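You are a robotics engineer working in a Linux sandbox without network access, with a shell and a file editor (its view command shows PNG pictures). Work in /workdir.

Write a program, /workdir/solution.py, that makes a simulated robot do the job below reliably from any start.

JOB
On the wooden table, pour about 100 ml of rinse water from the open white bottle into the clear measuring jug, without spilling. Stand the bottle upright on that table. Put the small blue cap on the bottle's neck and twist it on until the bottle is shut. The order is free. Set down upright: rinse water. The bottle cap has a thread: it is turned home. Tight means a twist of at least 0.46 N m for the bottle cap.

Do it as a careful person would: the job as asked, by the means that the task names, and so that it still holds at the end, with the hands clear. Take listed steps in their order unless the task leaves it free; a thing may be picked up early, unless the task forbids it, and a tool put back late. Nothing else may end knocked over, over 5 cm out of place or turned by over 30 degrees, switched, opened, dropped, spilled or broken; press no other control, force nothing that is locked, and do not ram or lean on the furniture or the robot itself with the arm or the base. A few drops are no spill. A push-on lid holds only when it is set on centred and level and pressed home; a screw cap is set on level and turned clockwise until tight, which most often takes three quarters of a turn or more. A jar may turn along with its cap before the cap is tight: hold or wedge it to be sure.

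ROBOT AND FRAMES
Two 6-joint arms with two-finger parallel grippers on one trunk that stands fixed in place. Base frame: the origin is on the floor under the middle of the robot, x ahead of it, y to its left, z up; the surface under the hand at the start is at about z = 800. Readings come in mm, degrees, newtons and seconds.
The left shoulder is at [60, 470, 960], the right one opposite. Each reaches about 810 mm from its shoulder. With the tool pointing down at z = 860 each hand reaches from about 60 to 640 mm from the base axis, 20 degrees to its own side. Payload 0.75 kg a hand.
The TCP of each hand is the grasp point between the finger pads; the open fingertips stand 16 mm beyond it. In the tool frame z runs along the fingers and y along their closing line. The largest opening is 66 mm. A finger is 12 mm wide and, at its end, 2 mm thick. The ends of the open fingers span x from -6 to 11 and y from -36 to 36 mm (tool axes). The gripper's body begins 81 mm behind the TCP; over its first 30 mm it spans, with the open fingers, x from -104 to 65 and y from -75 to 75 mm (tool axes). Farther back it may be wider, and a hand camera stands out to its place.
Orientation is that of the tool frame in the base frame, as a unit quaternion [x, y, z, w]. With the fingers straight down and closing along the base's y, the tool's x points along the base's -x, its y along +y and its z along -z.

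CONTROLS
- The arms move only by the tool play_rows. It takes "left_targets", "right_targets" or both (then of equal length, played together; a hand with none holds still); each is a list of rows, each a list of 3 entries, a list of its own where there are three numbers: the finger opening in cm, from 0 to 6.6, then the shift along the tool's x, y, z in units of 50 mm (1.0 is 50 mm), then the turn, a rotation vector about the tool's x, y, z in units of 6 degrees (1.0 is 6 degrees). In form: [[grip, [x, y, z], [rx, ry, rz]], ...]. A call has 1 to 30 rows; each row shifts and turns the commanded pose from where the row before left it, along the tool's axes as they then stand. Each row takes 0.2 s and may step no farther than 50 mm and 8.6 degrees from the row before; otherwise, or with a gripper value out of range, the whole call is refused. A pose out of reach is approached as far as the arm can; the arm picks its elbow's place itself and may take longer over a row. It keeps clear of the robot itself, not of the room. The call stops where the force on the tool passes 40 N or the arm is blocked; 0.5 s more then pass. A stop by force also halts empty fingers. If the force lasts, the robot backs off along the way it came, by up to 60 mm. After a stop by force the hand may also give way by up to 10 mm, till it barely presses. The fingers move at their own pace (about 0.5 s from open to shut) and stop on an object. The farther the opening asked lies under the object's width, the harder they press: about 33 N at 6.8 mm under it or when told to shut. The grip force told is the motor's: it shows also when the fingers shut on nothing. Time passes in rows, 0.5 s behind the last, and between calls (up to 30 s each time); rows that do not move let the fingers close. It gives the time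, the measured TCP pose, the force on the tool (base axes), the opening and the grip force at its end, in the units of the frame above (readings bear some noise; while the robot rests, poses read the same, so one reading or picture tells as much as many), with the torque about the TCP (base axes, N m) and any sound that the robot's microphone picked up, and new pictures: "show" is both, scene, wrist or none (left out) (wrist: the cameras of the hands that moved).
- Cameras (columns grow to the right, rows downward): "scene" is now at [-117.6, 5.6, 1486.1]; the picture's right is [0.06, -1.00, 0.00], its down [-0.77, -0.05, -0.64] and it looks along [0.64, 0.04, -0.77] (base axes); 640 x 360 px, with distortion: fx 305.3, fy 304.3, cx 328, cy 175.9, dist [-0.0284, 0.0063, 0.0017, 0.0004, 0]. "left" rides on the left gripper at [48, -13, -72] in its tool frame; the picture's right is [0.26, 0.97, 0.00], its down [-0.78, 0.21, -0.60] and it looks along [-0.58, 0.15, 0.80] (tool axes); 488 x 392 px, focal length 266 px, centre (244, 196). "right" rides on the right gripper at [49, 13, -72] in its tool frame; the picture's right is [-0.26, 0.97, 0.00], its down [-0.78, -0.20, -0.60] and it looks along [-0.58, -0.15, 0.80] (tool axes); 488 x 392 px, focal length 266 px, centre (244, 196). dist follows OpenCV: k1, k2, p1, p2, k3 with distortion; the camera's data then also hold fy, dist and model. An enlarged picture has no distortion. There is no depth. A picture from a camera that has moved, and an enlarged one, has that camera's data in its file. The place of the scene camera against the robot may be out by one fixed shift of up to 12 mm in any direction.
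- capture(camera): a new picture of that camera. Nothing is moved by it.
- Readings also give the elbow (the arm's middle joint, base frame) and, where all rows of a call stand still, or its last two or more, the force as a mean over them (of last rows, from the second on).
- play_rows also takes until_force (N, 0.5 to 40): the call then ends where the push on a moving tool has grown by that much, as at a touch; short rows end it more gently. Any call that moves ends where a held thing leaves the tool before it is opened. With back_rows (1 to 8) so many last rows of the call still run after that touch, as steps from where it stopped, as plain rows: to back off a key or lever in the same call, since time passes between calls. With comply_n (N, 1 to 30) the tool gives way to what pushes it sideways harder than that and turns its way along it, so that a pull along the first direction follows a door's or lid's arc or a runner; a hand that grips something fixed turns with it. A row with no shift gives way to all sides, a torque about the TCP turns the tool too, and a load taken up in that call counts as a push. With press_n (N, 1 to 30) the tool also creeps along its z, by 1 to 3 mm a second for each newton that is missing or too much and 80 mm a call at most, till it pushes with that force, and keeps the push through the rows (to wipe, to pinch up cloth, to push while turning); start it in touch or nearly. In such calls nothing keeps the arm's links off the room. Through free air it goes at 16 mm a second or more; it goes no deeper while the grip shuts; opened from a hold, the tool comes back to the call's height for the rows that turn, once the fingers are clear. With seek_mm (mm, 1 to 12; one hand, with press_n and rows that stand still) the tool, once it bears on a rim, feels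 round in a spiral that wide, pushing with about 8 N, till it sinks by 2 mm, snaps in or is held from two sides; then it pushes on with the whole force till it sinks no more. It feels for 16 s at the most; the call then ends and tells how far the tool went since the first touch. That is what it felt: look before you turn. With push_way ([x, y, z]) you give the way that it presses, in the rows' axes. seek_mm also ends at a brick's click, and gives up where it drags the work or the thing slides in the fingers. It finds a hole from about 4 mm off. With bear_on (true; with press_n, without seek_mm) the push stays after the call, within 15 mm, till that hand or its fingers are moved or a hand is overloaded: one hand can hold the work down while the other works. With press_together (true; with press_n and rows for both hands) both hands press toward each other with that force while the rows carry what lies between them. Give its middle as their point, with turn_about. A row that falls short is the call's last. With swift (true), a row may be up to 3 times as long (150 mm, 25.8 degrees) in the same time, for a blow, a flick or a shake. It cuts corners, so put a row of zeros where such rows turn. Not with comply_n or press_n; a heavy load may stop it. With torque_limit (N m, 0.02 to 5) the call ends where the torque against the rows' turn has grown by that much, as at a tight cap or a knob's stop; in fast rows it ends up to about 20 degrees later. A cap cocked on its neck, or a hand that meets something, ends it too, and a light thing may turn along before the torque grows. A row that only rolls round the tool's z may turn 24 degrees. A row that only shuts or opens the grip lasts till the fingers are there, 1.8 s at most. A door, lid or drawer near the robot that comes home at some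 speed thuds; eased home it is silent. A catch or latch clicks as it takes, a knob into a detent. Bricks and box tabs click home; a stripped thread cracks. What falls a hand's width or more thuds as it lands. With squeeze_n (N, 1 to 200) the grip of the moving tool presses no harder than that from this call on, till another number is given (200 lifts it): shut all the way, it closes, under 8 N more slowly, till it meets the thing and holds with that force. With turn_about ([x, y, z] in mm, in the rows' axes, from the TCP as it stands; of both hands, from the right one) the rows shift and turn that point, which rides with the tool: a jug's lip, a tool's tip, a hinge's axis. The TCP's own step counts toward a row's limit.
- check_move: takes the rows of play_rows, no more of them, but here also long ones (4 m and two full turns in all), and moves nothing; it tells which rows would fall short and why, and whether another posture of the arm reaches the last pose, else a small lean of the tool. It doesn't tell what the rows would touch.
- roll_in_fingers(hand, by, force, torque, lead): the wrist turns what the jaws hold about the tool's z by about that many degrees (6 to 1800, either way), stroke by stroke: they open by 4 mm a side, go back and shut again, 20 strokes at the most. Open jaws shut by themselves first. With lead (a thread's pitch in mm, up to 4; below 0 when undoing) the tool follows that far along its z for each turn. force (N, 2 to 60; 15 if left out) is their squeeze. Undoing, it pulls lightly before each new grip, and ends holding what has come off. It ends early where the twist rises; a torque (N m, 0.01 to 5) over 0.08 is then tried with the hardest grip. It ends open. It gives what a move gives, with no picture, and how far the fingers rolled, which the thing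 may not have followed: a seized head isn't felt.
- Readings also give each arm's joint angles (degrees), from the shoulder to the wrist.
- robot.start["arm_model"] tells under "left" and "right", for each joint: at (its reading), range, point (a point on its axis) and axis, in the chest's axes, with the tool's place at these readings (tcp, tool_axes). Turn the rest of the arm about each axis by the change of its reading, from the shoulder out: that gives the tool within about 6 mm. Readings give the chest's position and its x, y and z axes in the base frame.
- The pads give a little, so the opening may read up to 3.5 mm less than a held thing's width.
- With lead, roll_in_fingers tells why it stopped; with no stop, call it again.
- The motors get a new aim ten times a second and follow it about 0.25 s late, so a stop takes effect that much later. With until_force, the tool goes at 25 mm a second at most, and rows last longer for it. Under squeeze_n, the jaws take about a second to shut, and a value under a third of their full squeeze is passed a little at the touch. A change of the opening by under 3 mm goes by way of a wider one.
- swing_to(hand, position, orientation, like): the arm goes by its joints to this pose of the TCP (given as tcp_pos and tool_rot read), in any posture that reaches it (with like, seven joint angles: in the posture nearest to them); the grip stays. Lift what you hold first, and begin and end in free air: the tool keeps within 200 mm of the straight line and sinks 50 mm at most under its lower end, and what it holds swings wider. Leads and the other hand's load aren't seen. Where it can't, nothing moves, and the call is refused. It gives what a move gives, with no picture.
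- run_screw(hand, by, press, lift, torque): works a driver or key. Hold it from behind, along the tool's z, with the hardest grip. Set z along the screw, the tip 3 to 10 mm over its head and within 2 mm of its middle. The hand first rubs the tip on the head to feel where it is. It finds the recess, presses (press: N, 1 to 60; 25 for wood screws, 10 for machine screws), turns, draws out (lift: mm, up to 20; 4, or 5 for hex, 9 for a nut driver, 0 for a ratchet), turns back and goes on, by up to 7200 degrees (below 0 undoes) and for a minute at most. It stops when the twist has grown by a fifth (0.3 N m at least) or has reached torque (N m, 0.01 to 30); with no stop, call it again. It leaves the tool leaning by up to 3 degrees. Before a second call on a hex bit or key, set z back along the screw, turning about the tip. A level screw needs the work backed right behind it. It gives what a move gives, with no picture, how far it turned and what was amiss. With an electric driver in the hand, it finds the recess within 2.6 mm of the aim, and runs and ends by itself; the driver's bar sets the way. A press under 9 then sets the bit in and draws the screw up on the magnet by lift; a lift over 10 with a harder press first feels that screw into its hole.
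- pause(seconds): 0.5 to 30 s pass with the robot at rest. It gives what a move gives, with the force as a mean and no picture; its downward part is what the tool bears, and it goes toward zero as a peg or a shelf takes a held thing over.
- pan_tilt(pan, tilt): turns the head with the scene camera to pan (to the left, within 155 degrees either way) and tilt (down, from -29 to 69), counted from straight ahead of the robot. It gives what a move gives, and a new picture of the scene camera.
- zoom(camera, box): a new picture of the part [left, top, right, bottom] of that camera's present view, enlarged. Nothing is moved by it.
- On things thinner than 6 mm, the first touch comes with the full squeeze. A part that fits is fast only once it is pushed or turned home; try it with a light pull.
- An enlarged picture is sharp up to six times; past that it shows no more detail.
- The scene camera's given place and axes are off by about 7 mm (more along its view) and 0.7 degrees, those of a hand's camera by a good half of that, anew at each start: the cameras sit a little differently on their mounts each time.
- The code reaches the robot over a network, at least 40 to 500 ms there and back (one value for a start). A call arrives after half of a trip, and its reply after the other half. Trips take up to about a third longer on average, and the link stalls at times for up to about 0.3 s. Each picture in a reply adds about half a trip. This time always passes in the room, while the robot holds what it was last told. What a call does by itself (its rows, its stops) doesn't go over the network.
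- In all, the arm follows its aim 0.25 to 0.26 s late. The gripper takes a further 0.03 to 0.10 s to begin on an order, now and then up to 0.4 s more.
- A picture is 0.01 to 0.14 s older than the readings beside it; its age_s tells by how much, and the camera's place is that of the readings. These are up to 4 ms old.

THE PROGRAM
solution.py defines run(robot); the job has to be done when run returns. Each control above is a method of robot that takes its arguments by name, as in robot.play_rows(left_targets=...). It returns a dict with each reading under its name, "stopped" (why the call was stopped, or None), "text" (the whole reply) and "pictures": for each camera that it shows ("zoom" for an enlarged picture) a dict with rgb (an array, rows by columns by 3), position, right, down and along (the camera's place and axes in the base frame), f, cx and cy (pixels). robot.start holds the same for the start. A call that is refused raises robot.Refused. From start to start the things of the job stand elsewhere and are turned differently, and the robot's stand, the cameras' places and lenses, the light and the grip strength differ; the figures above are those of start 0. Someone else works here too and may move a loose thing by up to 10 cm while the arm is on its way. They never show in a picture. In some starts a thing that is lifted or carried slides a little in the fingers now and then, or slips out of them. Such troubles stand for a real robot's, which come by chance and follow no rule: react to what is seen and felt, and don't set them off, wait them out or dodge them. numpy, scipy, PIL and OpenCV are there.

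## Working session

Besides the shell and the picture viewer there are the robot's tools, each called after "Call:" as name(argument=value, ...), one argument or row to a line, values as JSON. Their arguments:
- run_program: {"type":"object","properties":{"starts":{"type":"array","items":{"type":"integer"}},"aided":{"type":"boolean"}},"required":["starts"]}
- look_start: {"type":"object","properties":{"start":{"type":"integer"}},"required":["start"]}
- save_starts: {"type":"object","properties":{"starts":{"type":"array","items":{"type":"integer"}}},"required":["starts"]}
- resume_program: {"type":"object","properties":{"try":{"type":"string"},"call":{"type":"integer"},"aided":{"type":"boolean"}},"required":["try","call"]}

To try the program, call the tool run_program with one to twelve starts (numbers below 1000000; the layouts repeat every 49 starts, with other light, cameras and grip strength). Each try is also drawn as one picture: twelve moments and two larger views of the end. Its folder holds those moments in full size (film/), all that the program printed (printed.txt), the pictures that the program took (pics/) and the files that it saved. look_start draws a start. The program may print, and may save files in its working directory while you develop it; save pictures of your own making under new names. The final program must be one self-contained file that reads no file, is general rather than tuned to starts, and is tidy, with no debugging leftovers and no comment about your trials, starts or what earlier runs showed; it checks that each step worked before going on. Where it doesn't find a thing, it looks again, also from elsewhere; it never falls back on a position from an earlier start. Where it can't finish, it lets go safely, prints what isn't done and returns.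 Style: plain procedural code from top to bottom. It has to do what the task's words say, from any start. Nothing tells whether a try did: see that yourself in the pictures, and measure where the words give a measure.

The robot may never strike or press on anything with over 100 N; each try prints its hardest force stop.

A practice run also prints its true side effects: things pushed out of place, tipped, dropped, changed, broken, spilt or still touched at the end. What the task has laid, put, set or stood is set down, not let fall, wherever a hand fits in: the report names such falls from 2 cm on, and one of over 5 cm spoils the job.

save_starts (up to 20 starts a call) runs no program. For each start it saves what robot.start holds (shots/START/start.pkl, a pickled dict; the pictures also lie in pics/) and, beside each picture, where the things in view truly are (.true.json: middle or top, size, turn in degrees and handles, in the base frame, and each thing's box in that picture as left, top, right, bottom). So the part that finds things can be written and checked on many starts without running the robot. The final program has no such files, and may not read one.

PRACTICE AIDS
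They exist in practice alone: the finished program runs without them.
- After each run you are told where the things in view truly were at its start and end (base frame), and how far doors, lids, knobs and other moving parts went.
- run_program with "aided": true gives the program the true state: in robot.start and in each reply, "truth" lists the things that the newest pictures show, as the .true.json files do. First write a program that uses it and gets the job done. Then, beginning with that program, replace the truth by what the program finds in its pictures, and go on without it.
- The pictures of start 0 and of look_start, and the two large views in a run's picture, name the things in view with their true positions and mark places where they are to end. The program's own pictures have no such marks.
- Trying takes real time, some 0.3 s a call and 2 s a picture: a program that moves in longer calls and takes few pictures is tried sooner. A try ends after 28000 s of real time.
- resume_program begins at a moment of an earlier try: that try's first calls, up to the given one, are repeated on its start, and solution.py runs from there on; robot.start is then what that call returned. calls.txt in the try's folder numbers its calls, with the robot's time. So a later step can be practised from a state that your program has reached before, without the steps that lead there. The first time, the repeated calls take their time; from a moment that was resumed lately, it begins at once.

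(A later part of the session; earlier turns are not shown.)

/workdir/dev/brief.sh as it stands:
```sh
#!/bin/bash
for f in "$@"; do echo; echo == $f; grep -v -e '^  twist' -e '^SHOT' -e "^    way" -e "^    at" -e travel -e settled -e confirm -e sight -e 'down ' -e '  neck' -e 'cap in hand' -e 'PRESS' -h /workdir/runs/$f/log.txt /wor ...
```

```bash
cd /workdir && cat dev/p9_cap.py dev/x_log.py
```

```text
# ---------------------------------------------------------------- capping

# How far below the rim the cap's open side is at least once the cap is seated.
SEATED = 6.0
# Twists in N m: the one to stop at, and the least that counts as tight with the friction of the wrist in it.
FIRM_TWIST, LEAST_TWIST = 0.78, 0.6
# A cap that gets tight within a smaller turn is cocked.
LEAST_TURN = 170.0


def cap_in_fingers(job, hand):
    """Note where the cap sits in the hand. Returns its pose (open side and lean), None if unclear, and the view."""
    arm = job.arms[hand]
    tcp, axes = tool_pose(job, hand)
    guess = tcp + axes @ arm.cap
    view = look_at(job, hand, guess, 36)
    lean = np.degrees([axes[1, 2], -axes[0, 2]])
    pose, share = max((fit_outline([view], held_cap_edges, np.r_[guess, lean + axes[:2, 1] * pivot], [5, 5, 5, 8, 8],
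                                   (5, 2, 0.7, 0.5)) for pivot in (0, -7, 7)), key=lambda fit: fit[1])
    log('  cap in hand', round(share, 2), (axes.T @ (pose[:3] - tcp)).round(1), 'lean', pose[3:].round(1), 'pivot', (axes[:2, :2].T @ (pose[3:] - lean)).round(1), opening(job, hand), job.now['clock'])
    keep('cap', hand, view, pose, share)
    if share < 0.35:
        wait(job, 0.5)
        return None, view
    arm.cap = axes.T @ (pose[:3] - tcp)
    return pose, view


def close_on_cap(job, grip):
    """Come down on the cap, watching it, and grip it. False if things have moved, or if it was missed."""
    hand, planned = grip.hand, job.places["cap"]
    over, (near, axes), (at, _) = top_approach(hand, planned, grip.yaw, grip.lean)
    travel(job, hand, posture(hand, *over))
    if any(has_moved(job, thing) for thing in ("cap", "jug", "bottle")):
        return False
    cap = np.r_[planned[:2], job.arms[hand].table]
    for goal, within in ((near, 2.5), (at + Z * 12, 1.2)):
        glide(job, hand, [(goal + cap - planned, axes)], mm=20)
        settle(job, hand, goal + cap - planned, axes, within, tries=5)
        cap = sight(job, hand, "cap", cap, 2.0)
        if cap is None:
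            rise_clear(job, hand)
            return False
    settle(job, hand, at + cap - planned, axes, 1.2)
    set_grip(job, hand, 0)
    log('cap gripped', opening(job, hand), job.now['clock'])
    if not 34 < opening(job, hand) < 39:
        rise_clear(job, hand)
        return False
    arm, (tcp, axes) = job.arms[hand], tool_pose(job, hand)
    arm.cap, arm.table, job.places["cap"], job.cap_grip = axes.T @ (cap - tcp), cap[2], np.r_[cap[:2], TABLE], grip
    return True


def lay_cap(job, hand):
    """Bring the cap down to its place on the table, and let go."""
    arm, (tcp, axes) = job.arms[hand], tool_pose(job, hand)
    if distance(tcp, job.places["bottle"]) < 30:
        glide(job, hand, [(np.r_[tcp[:2], TABLE + OVER_NECK], axes)], mm=10, free=False)
    if tcp[2] > TABLE + 120:
        over, (near, axes), _ = top_approach(hand, job.places["cap"], job.cap_grip.yaw, job.cap_grip.lean)
        travel(job, hand, posture(hand, *over))
        glide(job, hand, [(near, axes)], mm=20)
    tcp = np.r_[job.places["cap"][:2], arm.table] - axes @ arm.cap
    glide(job, hand, [(tcp + Z * 12, axes)], mm=15)
    settle(job, hand, tcp + Z * 8, axes, 2.5, tries=3)
    glide(job, hand, [(tcp - Z * 4, axes)], mm=4, free=False)
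    rise_clear(job, hand)


def fetch_cap(job):
    """Find all three things, and bring the cap to where a hand can grip it from straight above if it lies farther off."""
    for _ in range(8):
        find(job, "bottle", "jug", "cap")
        start = job.places["cap"]
        if easiest(grip for hand in HANDS for grip in cap_grips(job, hand, {"cap": start})).ease > 0.15:
            return
        grip = easiest(grip for hand in HANDS for lean in (15, 28) for grip in cap_grips(job, hand, job.places, lean))
        if grip.ease <= 0:
            break
        hand, axes = grip.hand, top_approach(grip.hand, start, grip.yaw, grip.lean)[0][1]
        ways = ([(start + Z * 45, axes), (place + Z * 45, axes)] for place in free_places(job, "cap", start)
                if easiest(cap_grips(job, hand, {**job.places, "cap": place})).ease > 0.8)
        way = next((way for way in ways if ease(job, hand, way, posts_but(job.places, "cap")) > 0), None)
        log('fetch', grip, way and way[1][0])
        if way is None:
            break
        if close_on_cap(job, grip):
            glide(job, hand, way, mm=15)
            job.places["cap"] = np.r_[way[1][0][:2], TABLE]
            cap_in_fingers(job, hand)
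            lay_cap(job, hand)
    raise GiveUp("the cap is out of reach")


def cap_over_neck(job, hand, mouth):
    """The bottle's mouth, from the same picture as the held cap's place; None if either is not found."""
    cap, view = cap_in_fingers(job, hand)
    if cap is None:
        return None
    hiding = [cap[:3] + CAP @ leaning(cap[3:]).T]
    pose, share = fit_outline([view], lambda *seen: ring_edges(*seen, hiding), np.r_[mouth, 0, 0], [5, 5, 2, 0.3, 0.3],
                              (6, 2, 0.7, 0.5))
    log('  neck', round(share, 2), pose[:3].round(1), 'cap-neck', (cap[:3] - pose[:3]).round(1))
    return pose[:3] if share > 0.4 else None


def seat_cap(job, hand):
    """Hook the held cap over the neck at a slant, level it and push it down. Returns whether it is seated."""
    arm = job.arms[hand]
    mouth = np.r_[job.places["bottle"][:2], arm.table + BOTTLE_HEIGHT]
    level = from_above(heading(-tool_pose(job, hand)[1][:, 0]))
    slanted, aside = level @ turn(Y * -8), level[:, 0] * 1.5
    for _ in range(4):
        glide(job, hand, [(mouth + aside + Z * 18 - slanted @ arm.cap, slanted)], mm=10)
        for height, within in ((15, 2.5), (5, 1.0), (5, 1.0)):
            settle(job, hand, mouth + aside + Z * height, slanted, within, arm.cap)
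            mouth = cap_over_neck(job, hand, mouth)
            if mouth is None:
                return False
        for shift, axes in ((aside - Z * 4, slanted), (-aside - Z * 5, slanted), (-aside / 2 - Z * 8, level),
                            (-Z * 13, level)):
            nudge(job, hand, pose_error(job, hand, mouth + shift, axes, arm.cap), arm.cap, axes is slanted, free=False)
        cap, _ = cap_in_fingers(job, hand)
        if cap is None:
            return False
        log('seated?', (cap[:3] - mouth).round(1), cap[3:].round(1), job.now['clock'])
        if mouth[2] - cap[2] > SEATED and np.linalg.norm(cap[3:]) < 3.5:
            return True
        glide(job, hand, [(mouth + Z * 16 - level @ arm.cap, level)], mm=5, free=False)
    return False


def twist_of(job, hand):
    """The twist with which the hand turns the cap clockwise, in N m."""
    return -float(job.now[hand + "_ft_torque"] @ read_pose(job.now, hand)[1][:, 2])


def twist_tight(job, hand):
    """Turn the seated cap clockwise, taking new grips as needed. Returns the twist reached and the angle turned."""
    turned, twists = 0.0, [0.0]
    while turned < 900 and max(twists) < FIRM_TWIST:
        if SIDE[hand] * read_joints(job.now, hand)[5] > 155:
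            set_grip(job, hand, 50)
            roll(job, hand, -240)
            set_grip(job, hand, 0)
        step = 5.0 if twists[-1] > 0.25 else 12.0
        roll(job, hand, step)
        turned += step
        twists.append(twist_of(job, hand))
        log('  twist', turned, round(twists[-1], 2), job.now[other(hand) + '_ft_torque'], opening(job, hand), opening(job, other(hand)), (tool_pose(job, hand)[0]).round(1), round(tool_pose(job, other(hand))[0][2], 1))
        if len(twists) > 8 and min(twists[-8:]) > 0.3 and max(twists[-4:]) < max(twists[-8:-4]) + 0.02:
            break
    return max(twists), turned


def hold_bottle(job, hand, yaw):
    """Take a light hold of the standing bottle's shoulder, bearing down so that the fingers do not ride up it."""
    if not reach_round_bottle(job, hand, yaw, SHOULDER_GRIP):
        return False
    tcp, axes = tool_pose(job, hand)
    set_grip(job, hand, 0, squeeze=8)
    log('holding', hand, opening(job, hand), job.now[hand + '_grasp_force'], round(tool_pose(job, hand)[0][2] - tcp[2], 1))
    glide(job, hand, [(tcp - Z * 18, axes)], mm=5, free=False)
    log('holding', hand, opening(job, hand), job.now[hand + '_grasp_force'], round(tool_pose(job, hand)[0][2] - tcp[2], 1), job.now['clock'])
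    if not 40 < opening(job, hand) < WIDE_OPEN - 1.5:
        release(job, hand)
        return False
    return True


def release(job, hand):
    """Stop pressing, open the hand and lift it clear."""
    relax(job, hand)
    rise_clear(job, hand)


def screw_on(job, grip):
    """Pick the cap up, seat it and twist it on. Returns the twist reached, or None with the cap back on the table."""
    hand, arm = grip.hand, job.arms[grip.hand]
    if not close_on_cap(job, grip):
        return None
    over, near, _ = top_approach(hand, job.places["cap"], grip.yaw, 0)

    def sits_well():
        return cap_in_fingers(job, hand)[0] is not None and arm.cap[2] < CAP_GRIP + 4

    glide(job, hand, [(near[0] - Z * 20, near[1])], mm=8)
    if sits_well():
        glide(job, hand, [near, over], mm=20)
        above = posture(hand, job.places["bottle"] + Z * OVER_NECK, from_above(0))
        travel(job, hand, np.r_[above[:5], arm.offsets[5] - 160 * SIDE[hand]])
        for _ in range(3):
            if not (sits_well() and seat_cap(job, hand)):
                break
            checkpoint(job, 'seated')
            set_grip(job, other(hand), 0)
            twist, turned = twist_tight(job, hand)
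            cap_in_fingers(job, hand)
            log('twisted', twist, turned)
            if turned > LEAST_TURN:
                release(job, hand)
                return twist
            roll(job, hand, -turned)
    lay_cap(job, hand)
    return None


def cap_is_on(job):
    """Whether a camera shows the cap level and low on the neck of the standing bottle."""
    def shows_cap(camera):
        if not confirm(job, camera, "bottle", job.places["bottle"]):
            return False
        guess = job.places["bottle"] + Z * (BOTTLE_HEIGHT - 11)
        view = look_at(job, camera, guess, 40)
        pose, share = fit_outline([view], cap_edges, [*guess, 0, 0], [1, 1, 4, 2, 2], (5, 2, 1))
        log('final', round(share, 2), (pose[:3] - guess).round(1), pose[3:].round(1))
        keep('final', view, pose)
        return share > 0.5 and abs(pose[2] - guess[2]) < 5

    find(job, "bottle")
    return shows_cap("scene") or look_around(job, job.places["bottle"] + Z * BOTTLE_HEIGHT, shows_cap)


def shut_bottle(job):
    """Hold the bottle with one hand, and with the other put the cap on and twist it tight."""
    for _ in range(16):
        fetch_cap(job)
        if improve_place(job, lambda place: plan_capping(job, place).ease):
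            continue
        plan = plan_capping(job, job.places["bottle"])
        holder = other(plan.grip.hand)
        log('cap plan', plan, job.now['clock'])
        if hold_bottle(job, holder, plan.hold.yaw):
            twist = screw_on(job, plan.grip)
            park(job, [plan.grip.hand])
            release(job, holder)
            if twist is not None:
                if twist < LEAST_TWIST or not cap_is_on(job):
                    raise GiveUp("the cap could not be twisted tight")
                return
    raise GiveUp("the cap could not be put on the neck")


# ---------------------------------------------------------------- the job

def new_job(robot):
    start = robot.start
    return SimpleNamespace(robot=robot, now=start, scene_error=np.zeros(6), places={}, shots=[],
                           arms={hand: new_arm(start, hand) for hand in HANDS},
                           lenses={name: make_view(picture, None, None) for name, picture in start["pictures"].items()})


def let_go(job):
    """Put down what the hands hold, and draw them back."""
    for hand in HANDS:
        if job.arms[hand].cap is not None:
            lay_cap(job, hand)
        elif job.arms[hand].mouth is not None:
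            set_down(job, hand)
    for hand in sorted(HANDS, key=lambda hand: -tool_pose(job, hand)[0][2]):
        if job.arms[hand].grip == 0 or tool_pose(job, hand)[0][2] < TABLE + OVER_NECK:
            release(job, hand)
        park(job, [hand])


def persist(job, step):
    """Do a step, and begin it anew whenever something has slipped out of a hand."""
    for _ in range(12):
        try:
            return step(job)
        except Dropped:
            log('DROPPED', job.now['clock'])
            let_go(job)
    raise GiveUp("things kept slipping out of the hand")


def run(robot):
    job = new_job(robot)
    not_done = "the water is not poured and the bottle is not shut"
    try:
        park(job)
        calibrate(job)
        checkpoint(job, 'calibrated')
        persist(job, fetch_cap)
        persist(job, pour_water)
        checkpoint(job, 'poured')
        not_done = "the bottle is not shut"
        persist(job, shut_bottle)
        print(f"Done: about {job.shots[-1].ml:.0f} ml are poured, the bottle stands upright and its cap is tight.")
    except (GiveUp, robot.Refused) as reason:
        print(f"Not done: {not_done}, because {reason}.")
        try:
            persist(job, let_go)
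        except (GiveUp, robot.Refused) as reason:
            print(f"The hands could not be cleared, because {reason}.")


import pickle, time, traceback
np.set_printoptions(suppress=True, linewidth=220, legacy='1.25')
KEPT=[]; CALLS=[0]
LOGF=[None]
def log(*a): print(*a, flush=True, file=LOGF[0])
def slim(o):
    if isinstance(o,SimpleNamespace) and hasattr(o,'rgb'): return dict(view=1,jpg=cv2.imencode('.png',o.rgb)[1],position=o.position,axes=o.axes,f=o.focal[0],fy=o.focal[1],cx=o.centre[0],cy=o.centre[1],dist=o.dist)
    return o
def keep(*a): KEPT.append(tuple(slim(o) for o in a))
def checkpoint(job,name):
    log('CHECKPOINT',name,'call',CALLS[0],'clock',job.now['clock'],'cpu',round(time.process_time()),'wall',round(time.time()-T0))
    pickle.dump({k:v for k,v in vars(job).items() if k not in('robot','now')},open(name+'.pkl','wb'))
class Counting:
    def __init__(s,r): s.r=r; s.start=r.start; s.Refused=r.Refused; s.press=None
    def __getattr__(s,n):
        def f(**k):
            CALLS[0]+=1
            r=getattr(s.r,n)(**k)
            if r.get('sound'): log('SOUND',r['sound'],r.get('clock'))
            p=[l for l in r.get('text','').split('\n') if l.startswith('hardest press')]
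            if p and p!=s.press: s.press=p; log('PRESS',p,r.get('clock'),CALLS[0],r.get('left_joint angles'),r.get('right_joint angles'))
            return r
        return f
def restore(robot,path):
    job=SimpleNamespace(**pickle.load(open(path,'rb'))); job.robot=robot; job.now=robot.start
    return job
T0=time.time()
main=run
def run(robot):
    if 'experiment' not in globals(): LOGF[0]=open('log.txt','w')
    try: (globals().get('experiment') or main)(Counting(robot))
    except Exception: print(traceback.format_exc())
    print('cpu',round(time.process_time()),'wall',round(time.time()-T0),'calls',CALLS[0])
    pickle.dump(KEPT,open('log.pkl','wb'))
```

```bash
cd /workdir && dev/brief.sh 046_start4 046_start20 046_start10 | cut -c1-260; for r in runs/046_*; do echo $r $(grep -h twisted $r/log.txt) $(grep -h PRESS $r/log.txt | tail -1 | cut -c1-120); done
```

```text
== 046_start4

calibrated 0.16 [-0.04 -0.24 -0.51 -3.88 -2.71 1.74] [-0.68 -0.05 0.09 1.12 2.02 2.06] [ 1.29 -0.09 0.29 -2.59 -0.35 -6.49]
CHECKPOINT calibrated call 56 clock 139.2 cpu 28 wall 177
pour plan (ease=0.95, hand='right', grip=(ease=1.0, place=([454.41, -30.38, 800. ]), yaw=68.10), end=(place=([473.58 , -34.75, 800. ]), yaw=63.11, sense=-1, watcher='left', , ease=0.96)) 139.2
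gripped right 30.6 32.7 164.7 [-0.7|30.6] c0 [-0.2|30.6] c0 [-0.2|30.6] c1
DROPPED 173.2
STOPPED right stopped in row 1 (right hand): the held thing left the tool; the commanded pose is now the 174.0 [-0.8, -0.4, 0.1] [ 37.3 27.1 104.4 148.7 48.4 31. ]
pour plan (ease=0.88, hand='right', grip=(ease=0.85, place=([476.49, -29.54, 800. ]), yaw=66.60), end=(place=([473.60, -34.91, 800. ]), yaw=63.10, sense=-1, watcher='left', , ease=0.96)) 185.9
gripped right 30.1 33.2 202.9 [-0.8|30.1] c0 [-0.1|30.1] c0 [-0.0|30.1] c1 [-0.0|30.1] [0.0|30.1] SW SW [0.7|30.0]
 tilted 81.5 82.07 [-32.2 17.2 237.8] 30.0 30.0 230.2 L=58.8 L=58.9 [0.9|30.0]
 tilted 83.97 83.94 [-37.1 17.8 237.1] 30.0 30.2 243.3 L=90.0 L=89.6 [0.9|30.2]
 tilted 84.21 84.06 [-35.3 17.7 236.1] 30.2 30.2 256.4 L=98.9 L=99.4 SW SW
stand (ease=0.81, hand='right', grip=(ease=1.0, place=([473.60, -34.91, 800. ]), yaw=63.10), end=(ease=0.84, place=([340., 80., 800.]), yaw=83.01)) c0 [4.0|29.6] c1 [11.7|28.6]
CHECKPOINT poured call 175 clock 293.0 cpu 44 wall 934
move 0.0 (ease=0.84, hand='right', grip=(ease=1.0, place=([414.13, 30.24, 800. ]), yaw=14.70), end=(ease=0.84, place=([340., 80., 800.]), yaw=13.01))
gripped right 30.2 32.6 324.4 [-0.2|30.2] c0 [0.4|30.2] c0 [0.7|30.1] c1 [0.8|30.1]
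cap plan (ease=0.78, hold=(ease=1.0, place=([344.74, 78.40, 800. ]), yaw=22.56), grip=(ease=0.70, hand='left', yaw=5.88, lean=0)) 351.9
holding right 53.2 6.1 0.2
holding right 52.5 4.7 0.8 376.3
cap gripped 36.4 391.7
seated? [-0.9 0.6 -8.6] [-2.4 -2. ] 417.1
CHECKPOINT seated call 265 clock 417.1 cpu 57 wall 1167
twisted 0.84 267.0
final 0.61 [ 0.5 0.4 -1.8] [-0. 0.2]
Done: about 99 ml are poured, the bottle stands upright and its cap is tight.
cpu 59 wall 1258 calls 305
== 046_start20

calibrated 0.2 [ 0.41 0.47 -0.59 -5.98 -0.75 15.23] [ 1.32 0.93 -1.39 -4.44 1.37 2.53] [ 0.97 -0.03 -0.14 -2.66 -0.69 3.19]
CHECKPOINT calibrated call 55 clock 146.2 cpu 27 wall 180
fetch (ease=0.97, hand='left', yaw=-29.17, lean=15) [540. 200. 845.]
cap gripped 36.7 168.7
pour plan (ease=0.50, hand='right', grip=(ease=0.41, place=([521.83, 60.85, 800. ]), yaw=8.97), end=(place=([432.07, 23.39, 800. ]), yaw=28.20, sense=-1, watcher='left', , ease=0.98)) 187.3
gripped right 30.4 33.0 214.6 [-0.9|30.4] c0d [0.4|30.8] c1 [4.4|30.5] c1 [4.5|30.5] [4.5|30.5] [4.5|29.8]
pour plan (ease=0.91, hand='right', grip=(ease=0.91, place=([469.28, 41.47, 800. ]), yaw=11.33), end=(place=([432.07, 23.39, 800. ]), yaw=28.20, sense=-1, watcher='left', , ease=0.98)) 258.1
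gripped right 30.1 33.1 289.0 [0.3|30.1] c0 [0.5|30.1] c0 [0.5|30.1] c1 [0.4|30.1] [0.3|30.1] SW SW [1.5|30.0]
 tilted 81.5 81.41 [-17.6 32.1 241. ] 30.0 30.0 318.0 L=41.6 L=40.2 [1.4|30.0]
 tilted 84.25 84.85 [-19.5 32. 245. ] 30.0 30.0 333.7 L=93.0 L=93.2 SW SW
stand (ease=0.34, hand='right', grip=(ease=1.0, place=([432.07, 23.39, 800. ]), yaw=28.20), end=(ease=0.35, place=([420., 120., 800.]), yaw=48.60)) c0 [1.4|30.1] c1d [1.3|30.1]
CHECKPOINT poured call 194 clock 373.3 cpu 44 wall 925
cap plan (ease=0.42, hold=(ease=0.76, place=([428.11, 121.04, 800. ]), yaw=38.08), grip=(ease=0.82, hand='left', yaw=105.63, lean=0)) 382.6
holding right 55.1 10.0 0.7
holding right 55.1 8.5 1.4 428.7
cap gripped 36.6 449.1
seated? [-0.4 -0.2 -7.3] [ 0.9 -0.4] 481.9
CHECKPOINT seated call 267 clock 481.9 cpu 55 wall 1129
twisted 0.84 282.0
final 0.7 [ 0.5 0.2 -2.2] [0.1 0.7]
Done: about 93 ml are poured, the bottle stands upright and its cap is tight.
cpu 57 wall 1243 calls 310
== 046_start10

calibrated 0.25 [-0.58 -0.53 -0.35 -0.18 -1. 5.05] [ 0.33 0.62 -0.72 -3.54 0.09 -0.68] [-0.37 0.02 -0.32 3.38 -3.19 -0.6 ]
CHECKPOINT calibrated call 57 clock 156.3 cpu 29 wall 189
pour plan (ease=0.98, hand='right', grip=(ease=1.0, place=([498.50, -82.74 , 800. ]), yaw=-8.55), end=(place=([ 534.08 , -120.15, 800. ]), yaw=-7.17, sense=-1, watcher='left', , ease=0.98)) 156.3
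gripped right 30.1 32.5 197.8 [0.8|30.1] c0 [1.1|30.1] c0 [1.1|30.1] c1 [1.0|30.1] [1.1|30.1] SW SW [1.5|30.1]
 tilted 81.5 81.6 [ 3.3 36. 239.1] 30.1 30.1 238.9 L=55.6 L=54.5 [1.6|30.1]
 tilted 83.71 84.07 [ 2.6 36.4 242. ] 30.1 30.1 254.7 L=92.8 L=91.8 [1.7|30.1]
 tilted 84.32 84.47 [ 2.3 35.7 244.5] 30.1 29.6 271.9 L=108.8 L=108.7 SW SW
stand (ease=0.81, hand='right', grip=(ease=1.0, place=([ 534.08 , -120.15, 800. ]), yaw=-7.17), end=(ease=0.84, place=([340., 80., 800.]), yaw=13.01)) c0 [2.1|29.6] c1 [10.8|28.4]
CHECKPOINT poured call 154 clock 321.4 cpu 44 wall 952
move 0.0 (ease=0.84, hand='right', grip=(ease=1.0, place=([473.46, -58.25, 800. ]), yaw=14.88), end=(ease=0.84, place=([340., 80., 800.]), yaw=13.01))
gripped right 29.7 31.6 369.7 [0.7|29.7] c0 [1.1|29.7] c0 [1.2|29.7] c1 [1.2|29.7] c2 [1.3|29.7]
cap plan (ease=0.84, hold=(ease=1.0, place=([343.08, 82.35, 800. ]), yaw=22.86), grip=(ease=1.0, hand='left', yaw=-34.07, lean=0)) 404.3
holding right 55.1 9.7 -0.0
holding right 55.0 9.6 0.6 437.4
cap gripped 36.0 462.4
seated? [-0.2 0.1 -8.7] [0.3 0.8] 496.8
CHECKPOINT seated call 254 clock 496.8 cpu 63 wall 1234
twisted 0.86 267.0
final 0.63 [ 0.7 0.3 -2.8] [-0.1 -1.2]
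Done: about 109 ml are poured, the bottle stands upright and its cap is tight.
cpu 64 wall 1332 calls 294
runs/046_start10 twisted 0.8682234946409287 267.0
runs/046_start11 twisted 0.9072312824759093 282.0
runs/046_start13 twisted 0.8361822682497598 272.0
runs/046_start14 twisted 0.8449382708642679 262.0
runs/046_start15 twisted 0.9542254102827953 277.0
runs/046_start16 twisted 0.8291457880982407 272.0
runs/046_start17 twisted 0.9400205378268336 277.0
runs/046_start20 twisted 0.8434518105270731 282.0
runs/046_start4 twisted 0.8476216235659462 267.0
runs/046_start6 twisted 0.8346509536253756 262.0
runs/046_start8 twisted 0.86 267.0
runs/046_start9 twisted 0.8007750072783553 267.0
```

Call:
run_program(
  starts=[21,22,23,25,26,27,28,29,30,31,32,33],
)

```text
start 21: the program ran to its end; ended at 735 s after 461 calls; force stops 0; side effects: none; picture: runs/047_start21/film.png
truly, at the start (base frame, mm): rinse water bottle middle [584.0, 75.0, 894.0], turned 131.0 degrees; measuring jug middle [473.0, -119.0, 872.0], turned 121.0 degrees; ring stand top [850.0, 50.0, 800.0], turned -90.0 degrees; bottle cap middle [420.0, 180.0, 808.0], turned -90.0 degrees
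truly, at the end (base frame, mm): rinse water bottle middle [344.0, 88.0, 894.0], turned 132.0 degrees; measuring jug middle [473.0, -119.0, 872.0], turned 121.0 degrees; ring stand top [850.0, 50.0, 800.0], turned -90.0 degrees; bottle cap middle [344.0, 88.0, 984.0], turned 104.0 degrees
Done: about 105 ml are poured, the bottle stands upright and its cap is tight.
cpu 71 wall 1223 calls 461

start 22: the program ran to its end; ended at 431 s after 234 calls; force stops 0; side effects: none; picture: runs/047_start22/film.png
truly, at the start (base frame, mm): rinse water bottle middle [458.0, 121.0, 894.0], turned 20.0 degrees; measuring jug middle [585.0, -40.0, 872.0], turned -9.0 degrees; ring stand top [1000.0, 100.0, 800.0], turned -90.0 degrees; bottle cap middle [570.0, 230.0, 808.0], turned -90.0 degrees
truly, at the end (base frame, mm): rinse water bottle middle [424.0, 153.0, 894.0], turned 18.0 degrees; measuring jug middle [585.0, -40.0, 872.0], turned -9.0 degrees; ring stand top [1000.0, 100.0, 800.0], turned -90.0 degrees; bottle cap middle [424.0, 153.0, 984.0], turned 153.0 degrees
Done: about 97 ml are poured, the bottle stands upright and its cap is tight.
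cpu 48 wall 946 calls 234

start 23: the program ran to its end; ended at 528 s after 281 calls; force stops 0; side effects: none; picture: runs/047_start23/film.png
truly, at the start (base frame, mm): rinse water bottle middle [577.0, 103.0, 894.0], turned 17.0 degrees; measuring jug middle [570.0, -80.0, 872.0], turned -39.0 degrees; ring stand top [900.0, 50.0, 800.0], turned -90.0 degrees; bottle cap middle [470.0, 180.0, 808.0], turned -90.0 degrees
truly, at the end (base frame, mm): rinse water bottle middle [349.0, 89.0, 894.0], turned 22.0 degrees; measuring jug middle [570.0, -80.0, 872.0], turned -39.0 degrees; ring stand top [900.0, 50.0, 800.0], turned -90.0 degrees; bottle cap middle [349.0, 89.0, 984.0], turned 153.0 degrees
Done: about 95 ml are poured, the bottle stands upright and its cap is tight.
cpu 55 wall 1000 calls 281

start 25: the program ran to its end; ended at 367 s after 220 calls; force stops 0; side effects: none; picture: runs/047_start25/film.png
truly, at the start (base frame, mm): rinse water bottle middle [627.0, 181.0, 894.0], turned -39.0 degrees; measuring jug middle [474.0, -52.0, 872.0], turned -40.0 degrees; ring stand top [950.0, 100.0, 800.0], turned -90.0 degrees; bottle cap middle [520.0, 230.0, 808.0], turned -90.0 degrees
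truly, at the end (base frame, mm): rinse water bottle middle [385.0, 115.0, 894.0], turned -61.0 degrees; measuring jug middle [474.0, -52.0, 872.0], turned -40.0 degrees; ring stand top [950.0, 100.0, 800.0], turned -90.0 degrees; bottle cap middle [385.0, 115.0, 984.0], turned 143.0 degrees
Done: about 96 ml are poured, the bottle stands upright and its cap is tight.
cpu 41 wall 815 calls 220

start 26: the program ran to its end; ended at 474 s after 265 calls; force stops 0; side effects: none; picture: runs/047_start26/film.png
truly, at the start (base frame, mm): rinse water bottle middle [365.0, 137.0, 894.0], turned 49.0 degrees; measuring jug middle [424.0, -151.0, 872.0], turned -24.0 degrees; ring stand top [900.0, 50.0, 800.0], turned -90.0 degrees; bottle cap middle [470.0, 180.0, 808.0], turned -90.0 degrees
truly, at the end (base frame, mm): rinse water bottle middle [386.0, 112.0, 894.0], turned 41.0 degrees; measuring jug middle [424.0, -151.0, 872.0], turned -24.0 degrees; ring stand top [900.0, 50.0, 800.0], turned -90.0 degrees; bottle cap middle [386.0, 112.0, 984.0], turned 103.0 degrees
Done: about 100 ml are poured, the bottle stands upright and its cap is tight.
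cpu 50 wall 1023 calls 265

start 27: the program ran to its end; ended at 377 s after 241 calls; force stops 0; side effects: none; picture: runs/047_start27/film.png
truly, at the start (base frame, mm): rinse water bottle middle [439.0, -127.0, 894.0], turned -29.0 degrees; measuring jug middle [613.0, -230.0, 872.0], turned 123.0 degrees; ring stand top [900.0, 100.0, 800.0], turned -90.0 degrees
truly, at the end (base frame, mm): rinse water bottle middle [345.0, 88.0, 894.0], turned -18.0 degrees; measuring jug middle [613.0, -230.0, 872.0], turned 123.0 degrees; ring stand top [900.0, 100.0, 800.0], turned -90.0 degrees; bottle cap middle [345.0, 88.0, 984.0], turned 144.0 degrees
Done: about 107 ml are poured, the bottle stands upright and its cap is tight.
cpu 46 wall 935 calls 241

start 28: the program ran to its end; ended at 584 s after 285 calls; force stops 1, the hardest at 40 N; side effects: none; picture: runs/047_start28/film.png
truly, at the start (base frame, mm): rinse water bottle middle [634.0, 172.0, 894.0], turned -10.0 degrees; measuring jug middle [722.0, -221.0, 872.0], turned -164.0 degrees; ring stand top [900.0, 50.0, 800.0], turned -90.0 degrees; bottle cap middle [470.0, 180.0, 808.0], turned -90.0 degrees
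truly, at the end (base frame, mm): rinse water bottle middle [364.0, 104.0, 894.0], turned 2.0 degrees; measuring jug middle [722.0, -221.0, 872.0], turned -164.0 degrees; ring stand top [900.0, 50.0, 800.0], turned -90.0 degrees; bottle cap middle [364.0, 104.0, 984.0], turned 156.0 degrees
Done: about 100 ml are poured, the bottle stands upright and its cap is tight.
cpu 47 wall 1147 calls 285

start 29: the program ran to its end; ended at 417 s after 255 calls; force stops 0; side effects: none; picture: runs/047_start29/film.png
truly, at the start (base frame, mm): rinse water bottle middle [466.0, -21.0, 894.0], turned 149.0 degrees; measuring jug middle [512.0, -192.0, 872.0], turned -62.0 degrees; ring stand top [1000.0, 50.0, 800.0], turned -90.0 degrees
truly, at the end (base frame, mm): rinse water bottle middle [434.0, 120.0, 894.0], turned -171.0 degrees; measuring jug middle [512.0, -192.0, 872.0], turned -62.0 degrees; ring stand top [1000.0, 50.0, 800.0], turned -90.0 degrees; bottle cap middle [434.0, 120.0, 984.0], turned 162.0 degrees
Done: about 104 ml are poured, the bottle stands upright and its cap is tight.
cpu 52 wall 997 calls 255

start 30: the program ran to its end; ended at 283 s after 139 calls; force stops 3, the hardest at 40 N; side effects: none; picture: runs/047_start30/film.png
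truly, at the start (base frame, mm): rinse water bottle middle [581.0, 148.0, 894.0], turned -32.0 degrees; measuring jug middle [685.0, -135.0, 872.0], turned -124.0 degrees; ring stand top [1000.0, 100.0, 800.0], turned -90.0 degrees; bottle cap middle [570.0, 230.0, 808.0], turned -90.0 degrees
truly, at the end (base frame, mm): rinse water bottle middle [548.0, -55.0, 894.0], turned -25.0 degrees; measuring jug middle [685.0, -135.0, 872.0], turned -123.0 degrees; ring stand top [1000.0, 100.0, 800.0], turned -90.0 degrees
Not done: the water is not poured and the bottle is not shut, because the right arm was blocked.
cpu 36 wall 432 calls 139

start 31: the program ran to its end; ended at 464 s after 256 calls; force stops 0; side effects: none; picture: runs/047_start31/film.png
truly, at the start (base frame, mm): rinse water bottle middle [529.0, -26.0, 894.0], turned 84.0 degrees; measuring jug middle [690.0, -261.0, 872.0], turned 25.0 degrees; ring stand top [950.0, 100.0, 800.0], turned -90.0 degrees; bottle cap middle [520.0, 230.0, 808.0], turned -90.0 degrees
truly, at the end (base frame, mm): rinse water bottle middle [404.0, 141.0, 894.0], turned 91.0 degrees; measuring jug middle [690.0, -261.0, 872.0], turned 25.0 degrees; ring stand top [950.0, 100.0, 800.0], turned -90.0 degrees; bottle cap middle [404.0, 141.0, 984.0], turned 106.0 degrees
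Done: about 112 ml are poured, the bottle stands upright and its cap is tight.
cpu 52 wall 1076 calls 256

start 32: the program ran to its end; ended at 443 s after 268 calls; force stops 0; side effects: none; picture: runs/047_start32/film.png
truly, at the start (base frame, mm): rinse water bottle middle [604.0, 103.0, 894.0], turned -164.0 degrees; measuring jug middle [588.0, -143.0, 872.0], turned -59.0 degrees; ring stand top [850.0, 150.0, 800.0], turned -90.0 degrees; bottle cap middle [420.0, 280.0, 808.0], turned -90.0 degrees
truly, at the end (base frame, mm): rinse water bottle middle [393.0, 123.0, 894.0], turned -150.0 degrees; measuring jug middle [588.0, -143.0, 872.0], turned -59.0 degrees; ring stand top [850.0, 150.0, 800.0], turned -90.0 degrees; bottle cap middle [393.0, 123.0, 984.0], turned 150.0 degrees
Done: about 100 ml are poured, the bottle stands upright and its cap is tight.
cpu 50 wall 966 calls 268

start 33: the program ran to its end; ended at 443 s after 260 calls; force stops 0; side effects: none; picture: runs/047_start33/film.png
truly, at the start (base frame, mm): rinse water bottle middle [477.0, -165.0, 894.0], turned 19.0 degrees; measuring jug middle [651.0, -232.0, 872.0], turned -76.0 degrees; ring stand top [950.0, 50.0, 800.0], turned -90.0 degrees; bottle cap middle [520.0, 180.0, 808.0], turned -90.0 degrees
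truly, at the end (base frame, mm): rinse water bottle middle [380.0, 125.0, 894.0], turned 34.0 degrees; measuring jug middle [651.0, -232.0, 872.0], turned -76.0 degrees; ring stand top [950.0, 50.0, 800.0], turned -90.0 degrees; bottle cap middle [380.0, 125.0, 984.0], turned 155.0 degrees
Done: about 113 ml are poured, the bottle stands upright and its cap is tight.
cpu 51 wall 1006 calls 260
```

```bash
cd /workdir && cat runs/047_start30/log.txt | cut -c1-260 | tail -80; dev/brief.sh 047_start28 | cut -c1-260
```

```text
    way right 48 -1 0.31 clear 0.43 left weakest 0.33
    way right 58 -1 0.79 clear 1 left weakest 0.42
    way right 68 -1 0.54 clear 1 left weakest 0.43
    way right 78 -1 0.05 clear 1 left weakest 0.39
move 0.0 namespace(ease=0.7032024317536797, hand='left', grip=namespace(ease=1.0, place=array([581.27724166, 144.19346931, 800.        ]), yaw=-72.00603564664272), end=namespace(ease=0.7066321613510916, place=array([540.,  80., 800.]), yaw=-69.0938588862295))
  travel left [ 12.  23.  84. 100.  61.  70.] [10]
  confirm jug scene 0.94 [ 688.8 -128.8  800. ]
  confirm cap scene 0.89 [570.3 226.6 800. ]
  sight bottle left 0.89 [580.  143.5 989.5] [-1.3 -0.7  1.5]
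  settled left 0 [ 0.7  1.2 -1.4 -0.2 -0.   0.2] [-0.01 -0.64  0.25  0.04  0.08 -0.15]
  sight bottle left 1.0 [580.  144.4 990.8] [0.  0.9 1.2]
  settled left 0 [ 0.8  0.7  0.7 -0.1 -0.2 -0.1] [-0.13 -0.58  0.1  -0.05  0.33 -0.17]
  sight bottle left 1.0 [579.8 144.5 991. ] [-0.2  0.1  0.2]
  settled left 3 [ 0.3  0.9 -0.  -0.1  0.   0. ] [-0.04 -1.15  0.15  0.06  0.03 -0.03]
  settled left 0 [ 0.3  0.9 -0.  -0.1  0.   0. ] [-0.04 -1.15  0.15  0.06  0.03 -0.03]
gripped left 30.2 32.0 167.4
  in hand left 1.0 [ 0.  -0.3 -1.3 -0.  -0. ] slide 1.3 opening 30.2 167.4
  confirm jug scene 0.94 [ 688.8 -128.8  800. ]
  carried 0 True [ -0.6   1.  -12.7]
  in hand left 1.0 [-0.1 -0.3 -0.3 -0.   0.1] slide 1.6 opening 30.1 170.3
  carried 0 True [-0.3 -0.5  0.4]
  in hand left 1.0 [-0.  -0.4 -0.1  0.   0. ] slide 1.8 opening 30.1 172.0
  carried 1 True [-0.7  0.4  0.7]
  in hand left 1.0 [-0.  -0.4 -0.  -0.1  0. ] slide 1.8 opening 30.1 175.0
  settled left 1 [-0.4 -0.4  0.2  0.   0.2 -0.1] [-0.01 -1.31 -0.1   0.37  0.36  0.22]
  down 6 -0.9
  down 11 -1.1
  travel left [  0. -12.  80.   0. 100.   0.] [10]
  confirm bottle scene 0.94 [543.4  77.8 800. ]
  confirm jug scene 0.94 [ 688.8 -128.8  800. ]
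    way right -22 1 0.24 clear 1 left weakest 0.39
    way right -12 1 0.73 clear 1 left weakest 0.43
    way right -2 1 0.79 clear 1 left weakest 0.42
    way right 8 1 0.1 clear 1 left weakest 0.33
    way right 18 -1 0.17 clear 0.06 scene weakest -0.76
    way right 28 1 0.27 clear 1 left weakest -0.26
    way right 38 1 0.17 clear 1 left weakest -0.76
    way right 48 -1 0.31 clear 0.43 left weakest 0.33
    way right 58 -1 0.79 clear 1 left weakest 0.42
    way right 68 -1 0.54 clear 1 left weakest 0.43
    way right 78 -1 0.05 clear 1 left weakest 0.39
pour plan namespace(ease=0.43929390421112574, hand='right', grip=namespace(ease=0.5931458193417882, place=array([543.43417006,  77.78208218, 800.        ]), yaw=68.57062805057205), end=namespace(place=array([539.94836054, -70.12130344, 800.        ]), yaw=68.4
  travel right [ 39.  34.  66. 107.  31.  70.] [10]
  confirm jug scene 0.79 [ 688.8 -128.9  800. ]
  confirm cap scene 0.9 [570.3 226.6 800. ]
  sight bottle right 0.89 [544.2  77.1 989.5] [ 0.8 -0.6  1.5]
  settled right 0 [ 0.2  1.   0.8  0.4 -0.2  0.5] [-0.11 -0.94 -0.67  0.18  0.63  0.4 ]
  sight bottle right 0.98 [544.   76.4 992. ] [-0.2 -0.8  2.5]
  settled right 1 [-0.4  0.3  1.   0.1 -0.2 -0.3] [-0.06 -1.12 -0.01  0.63  0.34  0.1 ]
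  sight bottle right 0.98 [544.   76.6 992.3] [0.  0.2 0.4]
  settled right 3 [ 0.  -0.1  1.1  0.2  0.1  0. ] [ 0.04 -1.49  0.    0.77  0.18 -0.02]
  settled right 0 [ 0.  -0.1  1.1  0.2  0.1  0. ] [ 0.04 -1.49  0.    0.77  0.18 -0.02]
gripped right 30.1 31.9 216.4
  in hand right 1.0 [-0.1  0.4 -0.4 -0.   0.1] slide 0.4 opening 30.1 216.4
  confirm jug scene 0.24 [ 683.7 -136.5  800. ]
  carried 0 False [  0.4  -0.4 -22.4]
  in hand right 1.0 [ 0.1  0.7 -1.1  0.  -0.1] slide 1.5 opening 30.1 222.9
  carried 1 True [ -0.    0.5 -16.7]
  in hand right 0.93 [ 0.5  0.8 -1.9  0.  -0.5] slide 3.4 opening 30.0 225.9
  carried 1 True [-0.7 -0.4 -2. ]
  in hand right 0.97 [ 0.5  0.8 -0.1  0.1 -0.5] slide 3.5 opening 30.0 228.3
  carried 2 True [ 0.4 -0.5  7.1]
  in hand right 0.97 [ 0.5  0.8 -0.   0.1 -0.6] slide 3.5 opening 30.0 231.1
  travel left [ 28.  27.  67.  41.  46. 126.] [10]
  in hand right 0.97 [ 0.4  0.9  0.1  0.1 -0.5] slide 3.4 opening 30.0 237.3
  confirm jug scene 0.22 [ 693. -133.  800.]
  confirm jug left 0.94 [ 690.6 -129.8  800. ]
  swung [-3.1 -0.3  6. ] [-18.0, -9.5, -2.5]
  swung [-1.   0.7  0.7] [-27.5, -9.4, -3.2]
  settled right 0 [ 1.  -0.7 -0.7 -0.2  0.4  0.1] [-0.17 -1.47 -0.63  1.02  0.54  1.93]
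  in hand right 0.87 [  0.2   1.1 -12.1   0.   -0.3] slide 15.5 opening 28.3 245.7
STOPPED right stopped in row 4 (right hand): the force on the tool passed its limit at 40 N (the reading 247.6 [-23.0, -7.8, -2.8] [ 20.8  47.6  62.4  99.2  51.3 134.8]
STOPPED right stopped in row 4 (right hand): the force on the tool passed its limit at 40 N (the reading 249.1 [-23.0, -9.2, -1.8] [ 21.   47.2  64.3 100.8  51.3 130.9]
STOPPED right stopped in row 5 (right hand): the force on the tool passed its limit at 40 N (the reading 250.8 [-15.8, -5.7, -1.8] [ 21.5  46.4  67.2 102.7  51.3 126.1]
  down 6 5.8
  down 11 7.3
  down 16 6.1
  down 21 2.0
  travel right [  0. -12.  80.   0. 100.   0.] [10]
  travel left [  0. -12.  80.   0. 100.   0.] [10]

== 047_start28

calibrated 0.23 [ -0.32 0.35 -0.15 -14.56 4.17 12.43] [-0.02 0.12 -0.19 -0.04 2.26 -1.08] [ 0.3 -0.01 0.03 -0.95 1.98 4.63]
CHECKPOINT calibrated call 57 clock 157.7 cpu 24 wall 199
move 0.0 (ease=0.69, hand='left', grip=(ease=1.0, place=([628.08, 172.29 , 800. ]), yaw=-67.65), end=(ease=0.69, place=([540., 80., 800.]), yaw=-69.09))
gripped left 30.1 33.2 193.9 [0.6|30.1] c0 [0.7|30.1] c0 [0.8|30.1] c1 [0.8|30.1] c2 [0.8|30.1]
pour plan (ease=0.44, hand='right', grip=(ease=0.65, place=([539.58, 78.56, 800. ]), yaw=68.83), end=(place=([ 588.81, -138.69, 800. ]), yaw=60.73, sense=-1, watcher='left', , ease=0.63)) 230.0
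gripped right 30.2 32.7 263.0 [-1.1|30.2] c0d [0.0|30.2] c1d [1.8|30.1] c2 [2.9|30.1] c2 [2.9|30.1] c3 [2.9|30.1] [2.9|30.1] SW SW [3.2|29.8]
 tilted 81.5 81.6 [-29.6 16.5 237.6] 29.8 29.8 306.9 L=42.3 L=42.2 [3.1|29.8]
 tilted 84.38 84.26 [-29.5 17.2 236.5] 29.8 29.8 323.3 L=81.1 L=79.5 [3.3|29.8]
 tilted 85.03 85.16 [-28.8 16.6 235. ] 29.8 29.8 340.1 L=99.4 L=99.7
STOPPED right stopped in row 4 (right hand): the force on the tool passed its limit at 40 N (the reading 350.9 [-20.3, -3.4, -1.9] [ 10.7 47.4 63.9 105. 50. 128.5] SW SW
stand (ease=0.81, hand='right', grip=(ease=1.0, place=([ 588.81, -138.69, 800. ]), yaw=60.73), end=(ease=0.84, place=([340., 80., 800.]), yaw=83.01)) c0 [3.9|29.7] c1 [3.7|29.7] c2 [3.8|29.7] c3 [3.8|29.7] c4 [3.7|29.7]
CHECKPOINT poured call 189 clock 404.0 cpu 40 wall 933
cap plan (ease=0.93, hold=(ease=1.0, place=([355.72, 99.68, 800. ]), yaw=32.56), grip=(ease=1.0, hand='left', yaw=-35.78, lean=0)) 410.8
holding right 54.0 9.4 -1.1
holding right 52.7 6.4 -0.3 448.7
cap gripped 35.6 470.3
seated? [-0.1 -0.3 -8.1] [0.3 0.8] 503.3
CHECKPOINT seated call 245 clock 503.3 cpu 45 wall 1057
twisted 0.82 267.0
final 0.67 [ 0.8 0.3 -2.4] [-0.2 1. ]
Done: about 100 ml are poured, the bottle stands upright and its cap is tight.
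cpu 47 wall 1147 calls 285
```

View /workdir/runs/047_start30/film.png

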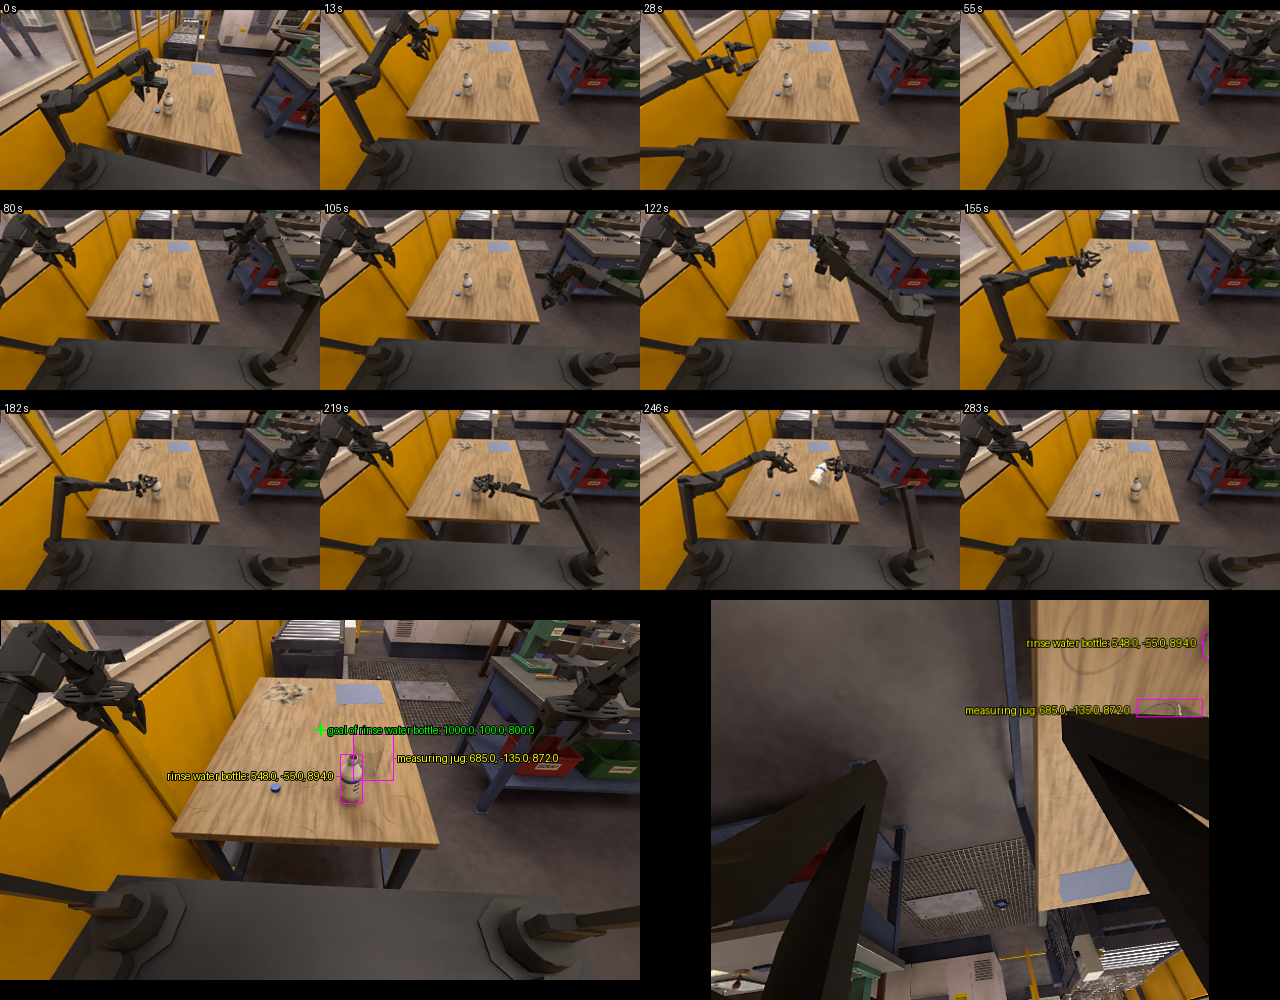

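```bash
cd /workdir && sed -n 112,139p runs/047_start30/calls.txt | cut -c1-330; for r in runs/046_* runs/047_*; do echo -n "$r "; grep -h '^SHOT' $r/log.txt | tail -1 | sed -e 's/namespace//g; s/\([0-9]\.[0-9]\)[0-9]*/\1/g; s/cut_short=False, //g; s/tilt=//g; s/ml=//g' | tr '\n' ' '; grep -h '  level' $r/log.txt | tail -1 | awk '{print $2}'; done
```

```text
112 220.3 s zoom
113 222.9 s play_rows
114 223.1 s zoom
115 225.9 s play_rows
116 226.1 s zoom
117 228.3 s play_rows
118 228.5 s zoom
119 231.1 s play_rows
120 231.3 s zoom
121 237.3 s play_rows
122 237.6 s zoom
123 238.1 s zoom
124 238.5 s zoom
125 242.5 s play_rows
126 245.7 s play_rows
127 245.9 s zoom
128 247.6 s play_rows
129 249.1 s play_rows
130 250.8 s play_rows
131 257.4 s play_rows
132 259.7 s play_rows
133 262.3 s play_rows
134 265.1 s play_rows
135 266.8 s play_rows
136 268.4 s play_rows
137 270.5 s play_rows
138 277.3 s play_rows
139 283.1 s play_rows
runs/046_start10 SHOT [(81.6, 55.0), (84.0, 92.3), (84.4, 108.7)] left
runs/046_start11 SHOT [(81.6, 44.8), (84.3, 89.0), (84.7, 99.8)] left
runs/046_start13 SHOT [(81.4, 47.8), (84.5, 98.4)] left
runs/046_start14 SHOT [(82.0, 45.8), (85.1, 94.4)] left
runs/046_start15 SHOT [(81.5, 49.1), (84.3, 97.7)] right
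runs/046_start16 SHOT [(81.9, 56.4), (84.3, 100.0)] left
runs/046_start17 SHOT [(81.4, 52.7), (83.9, 92.7), (84.4, 104.3)] left
runs/046_start20 SHOT [(81.4, 40.9), (84.8, 93.1)] left
runs/046_start4 SHOT [(82.0, 58.8), (83.9, 89.8), (84.0, 99.1)] left
runs/046_start6 SHOT [(81.5, 46.2), (84.5, 95.9)] left
runs/046_start8 SHOT [(81.7, 65.4), (83.3, 96.1)] left
runs/046_start9 SHOT [(81.8, 54.1), (84.3, 95.4)] left
runs/047_start21 SHOT [(82.0, 33.3), (85.1, 84.7), (86.0, 105.2)] left
runs/047_start22 SHOT [(82.2, 35.5), (85.6, 97.2)] right
runs/047_start23 SHOT [(82.0, 62.1), (84.2, 94.5)] left
runs/047_start25 SHOT [(81.6, 60.4), (83.8, 96.4)] right
runs/047_start26 SHOT [(81.4, 42.2), (84.1, 85.4), (84.4, 99.8)] right
runs/047_start27 SHOT [(81.5, 46.9), (84.1, 85.3), (85.0, 107.3)] left
runs/047_start28 SHOT [(81.5, 42.2), (84.2, 80.2), (85.1, 99.5)] left
runs/047_start29 SHOT [(81.6, 37.2), (84.9, 86.5), (85.3, 103.6)] left
runs/047_start30 runs/047_start31 SHOT [(81.7, 31.3), (85.6, 90.2), (86.4, 112.1)] left
runs/047_start32 SHOT [(81.5, 43.1), (84.9, 99.8)] left
runs/047_start33 SHOT [(81.6, 44.3), (84.6, 92.6), (85.1, 112.6)] left
```

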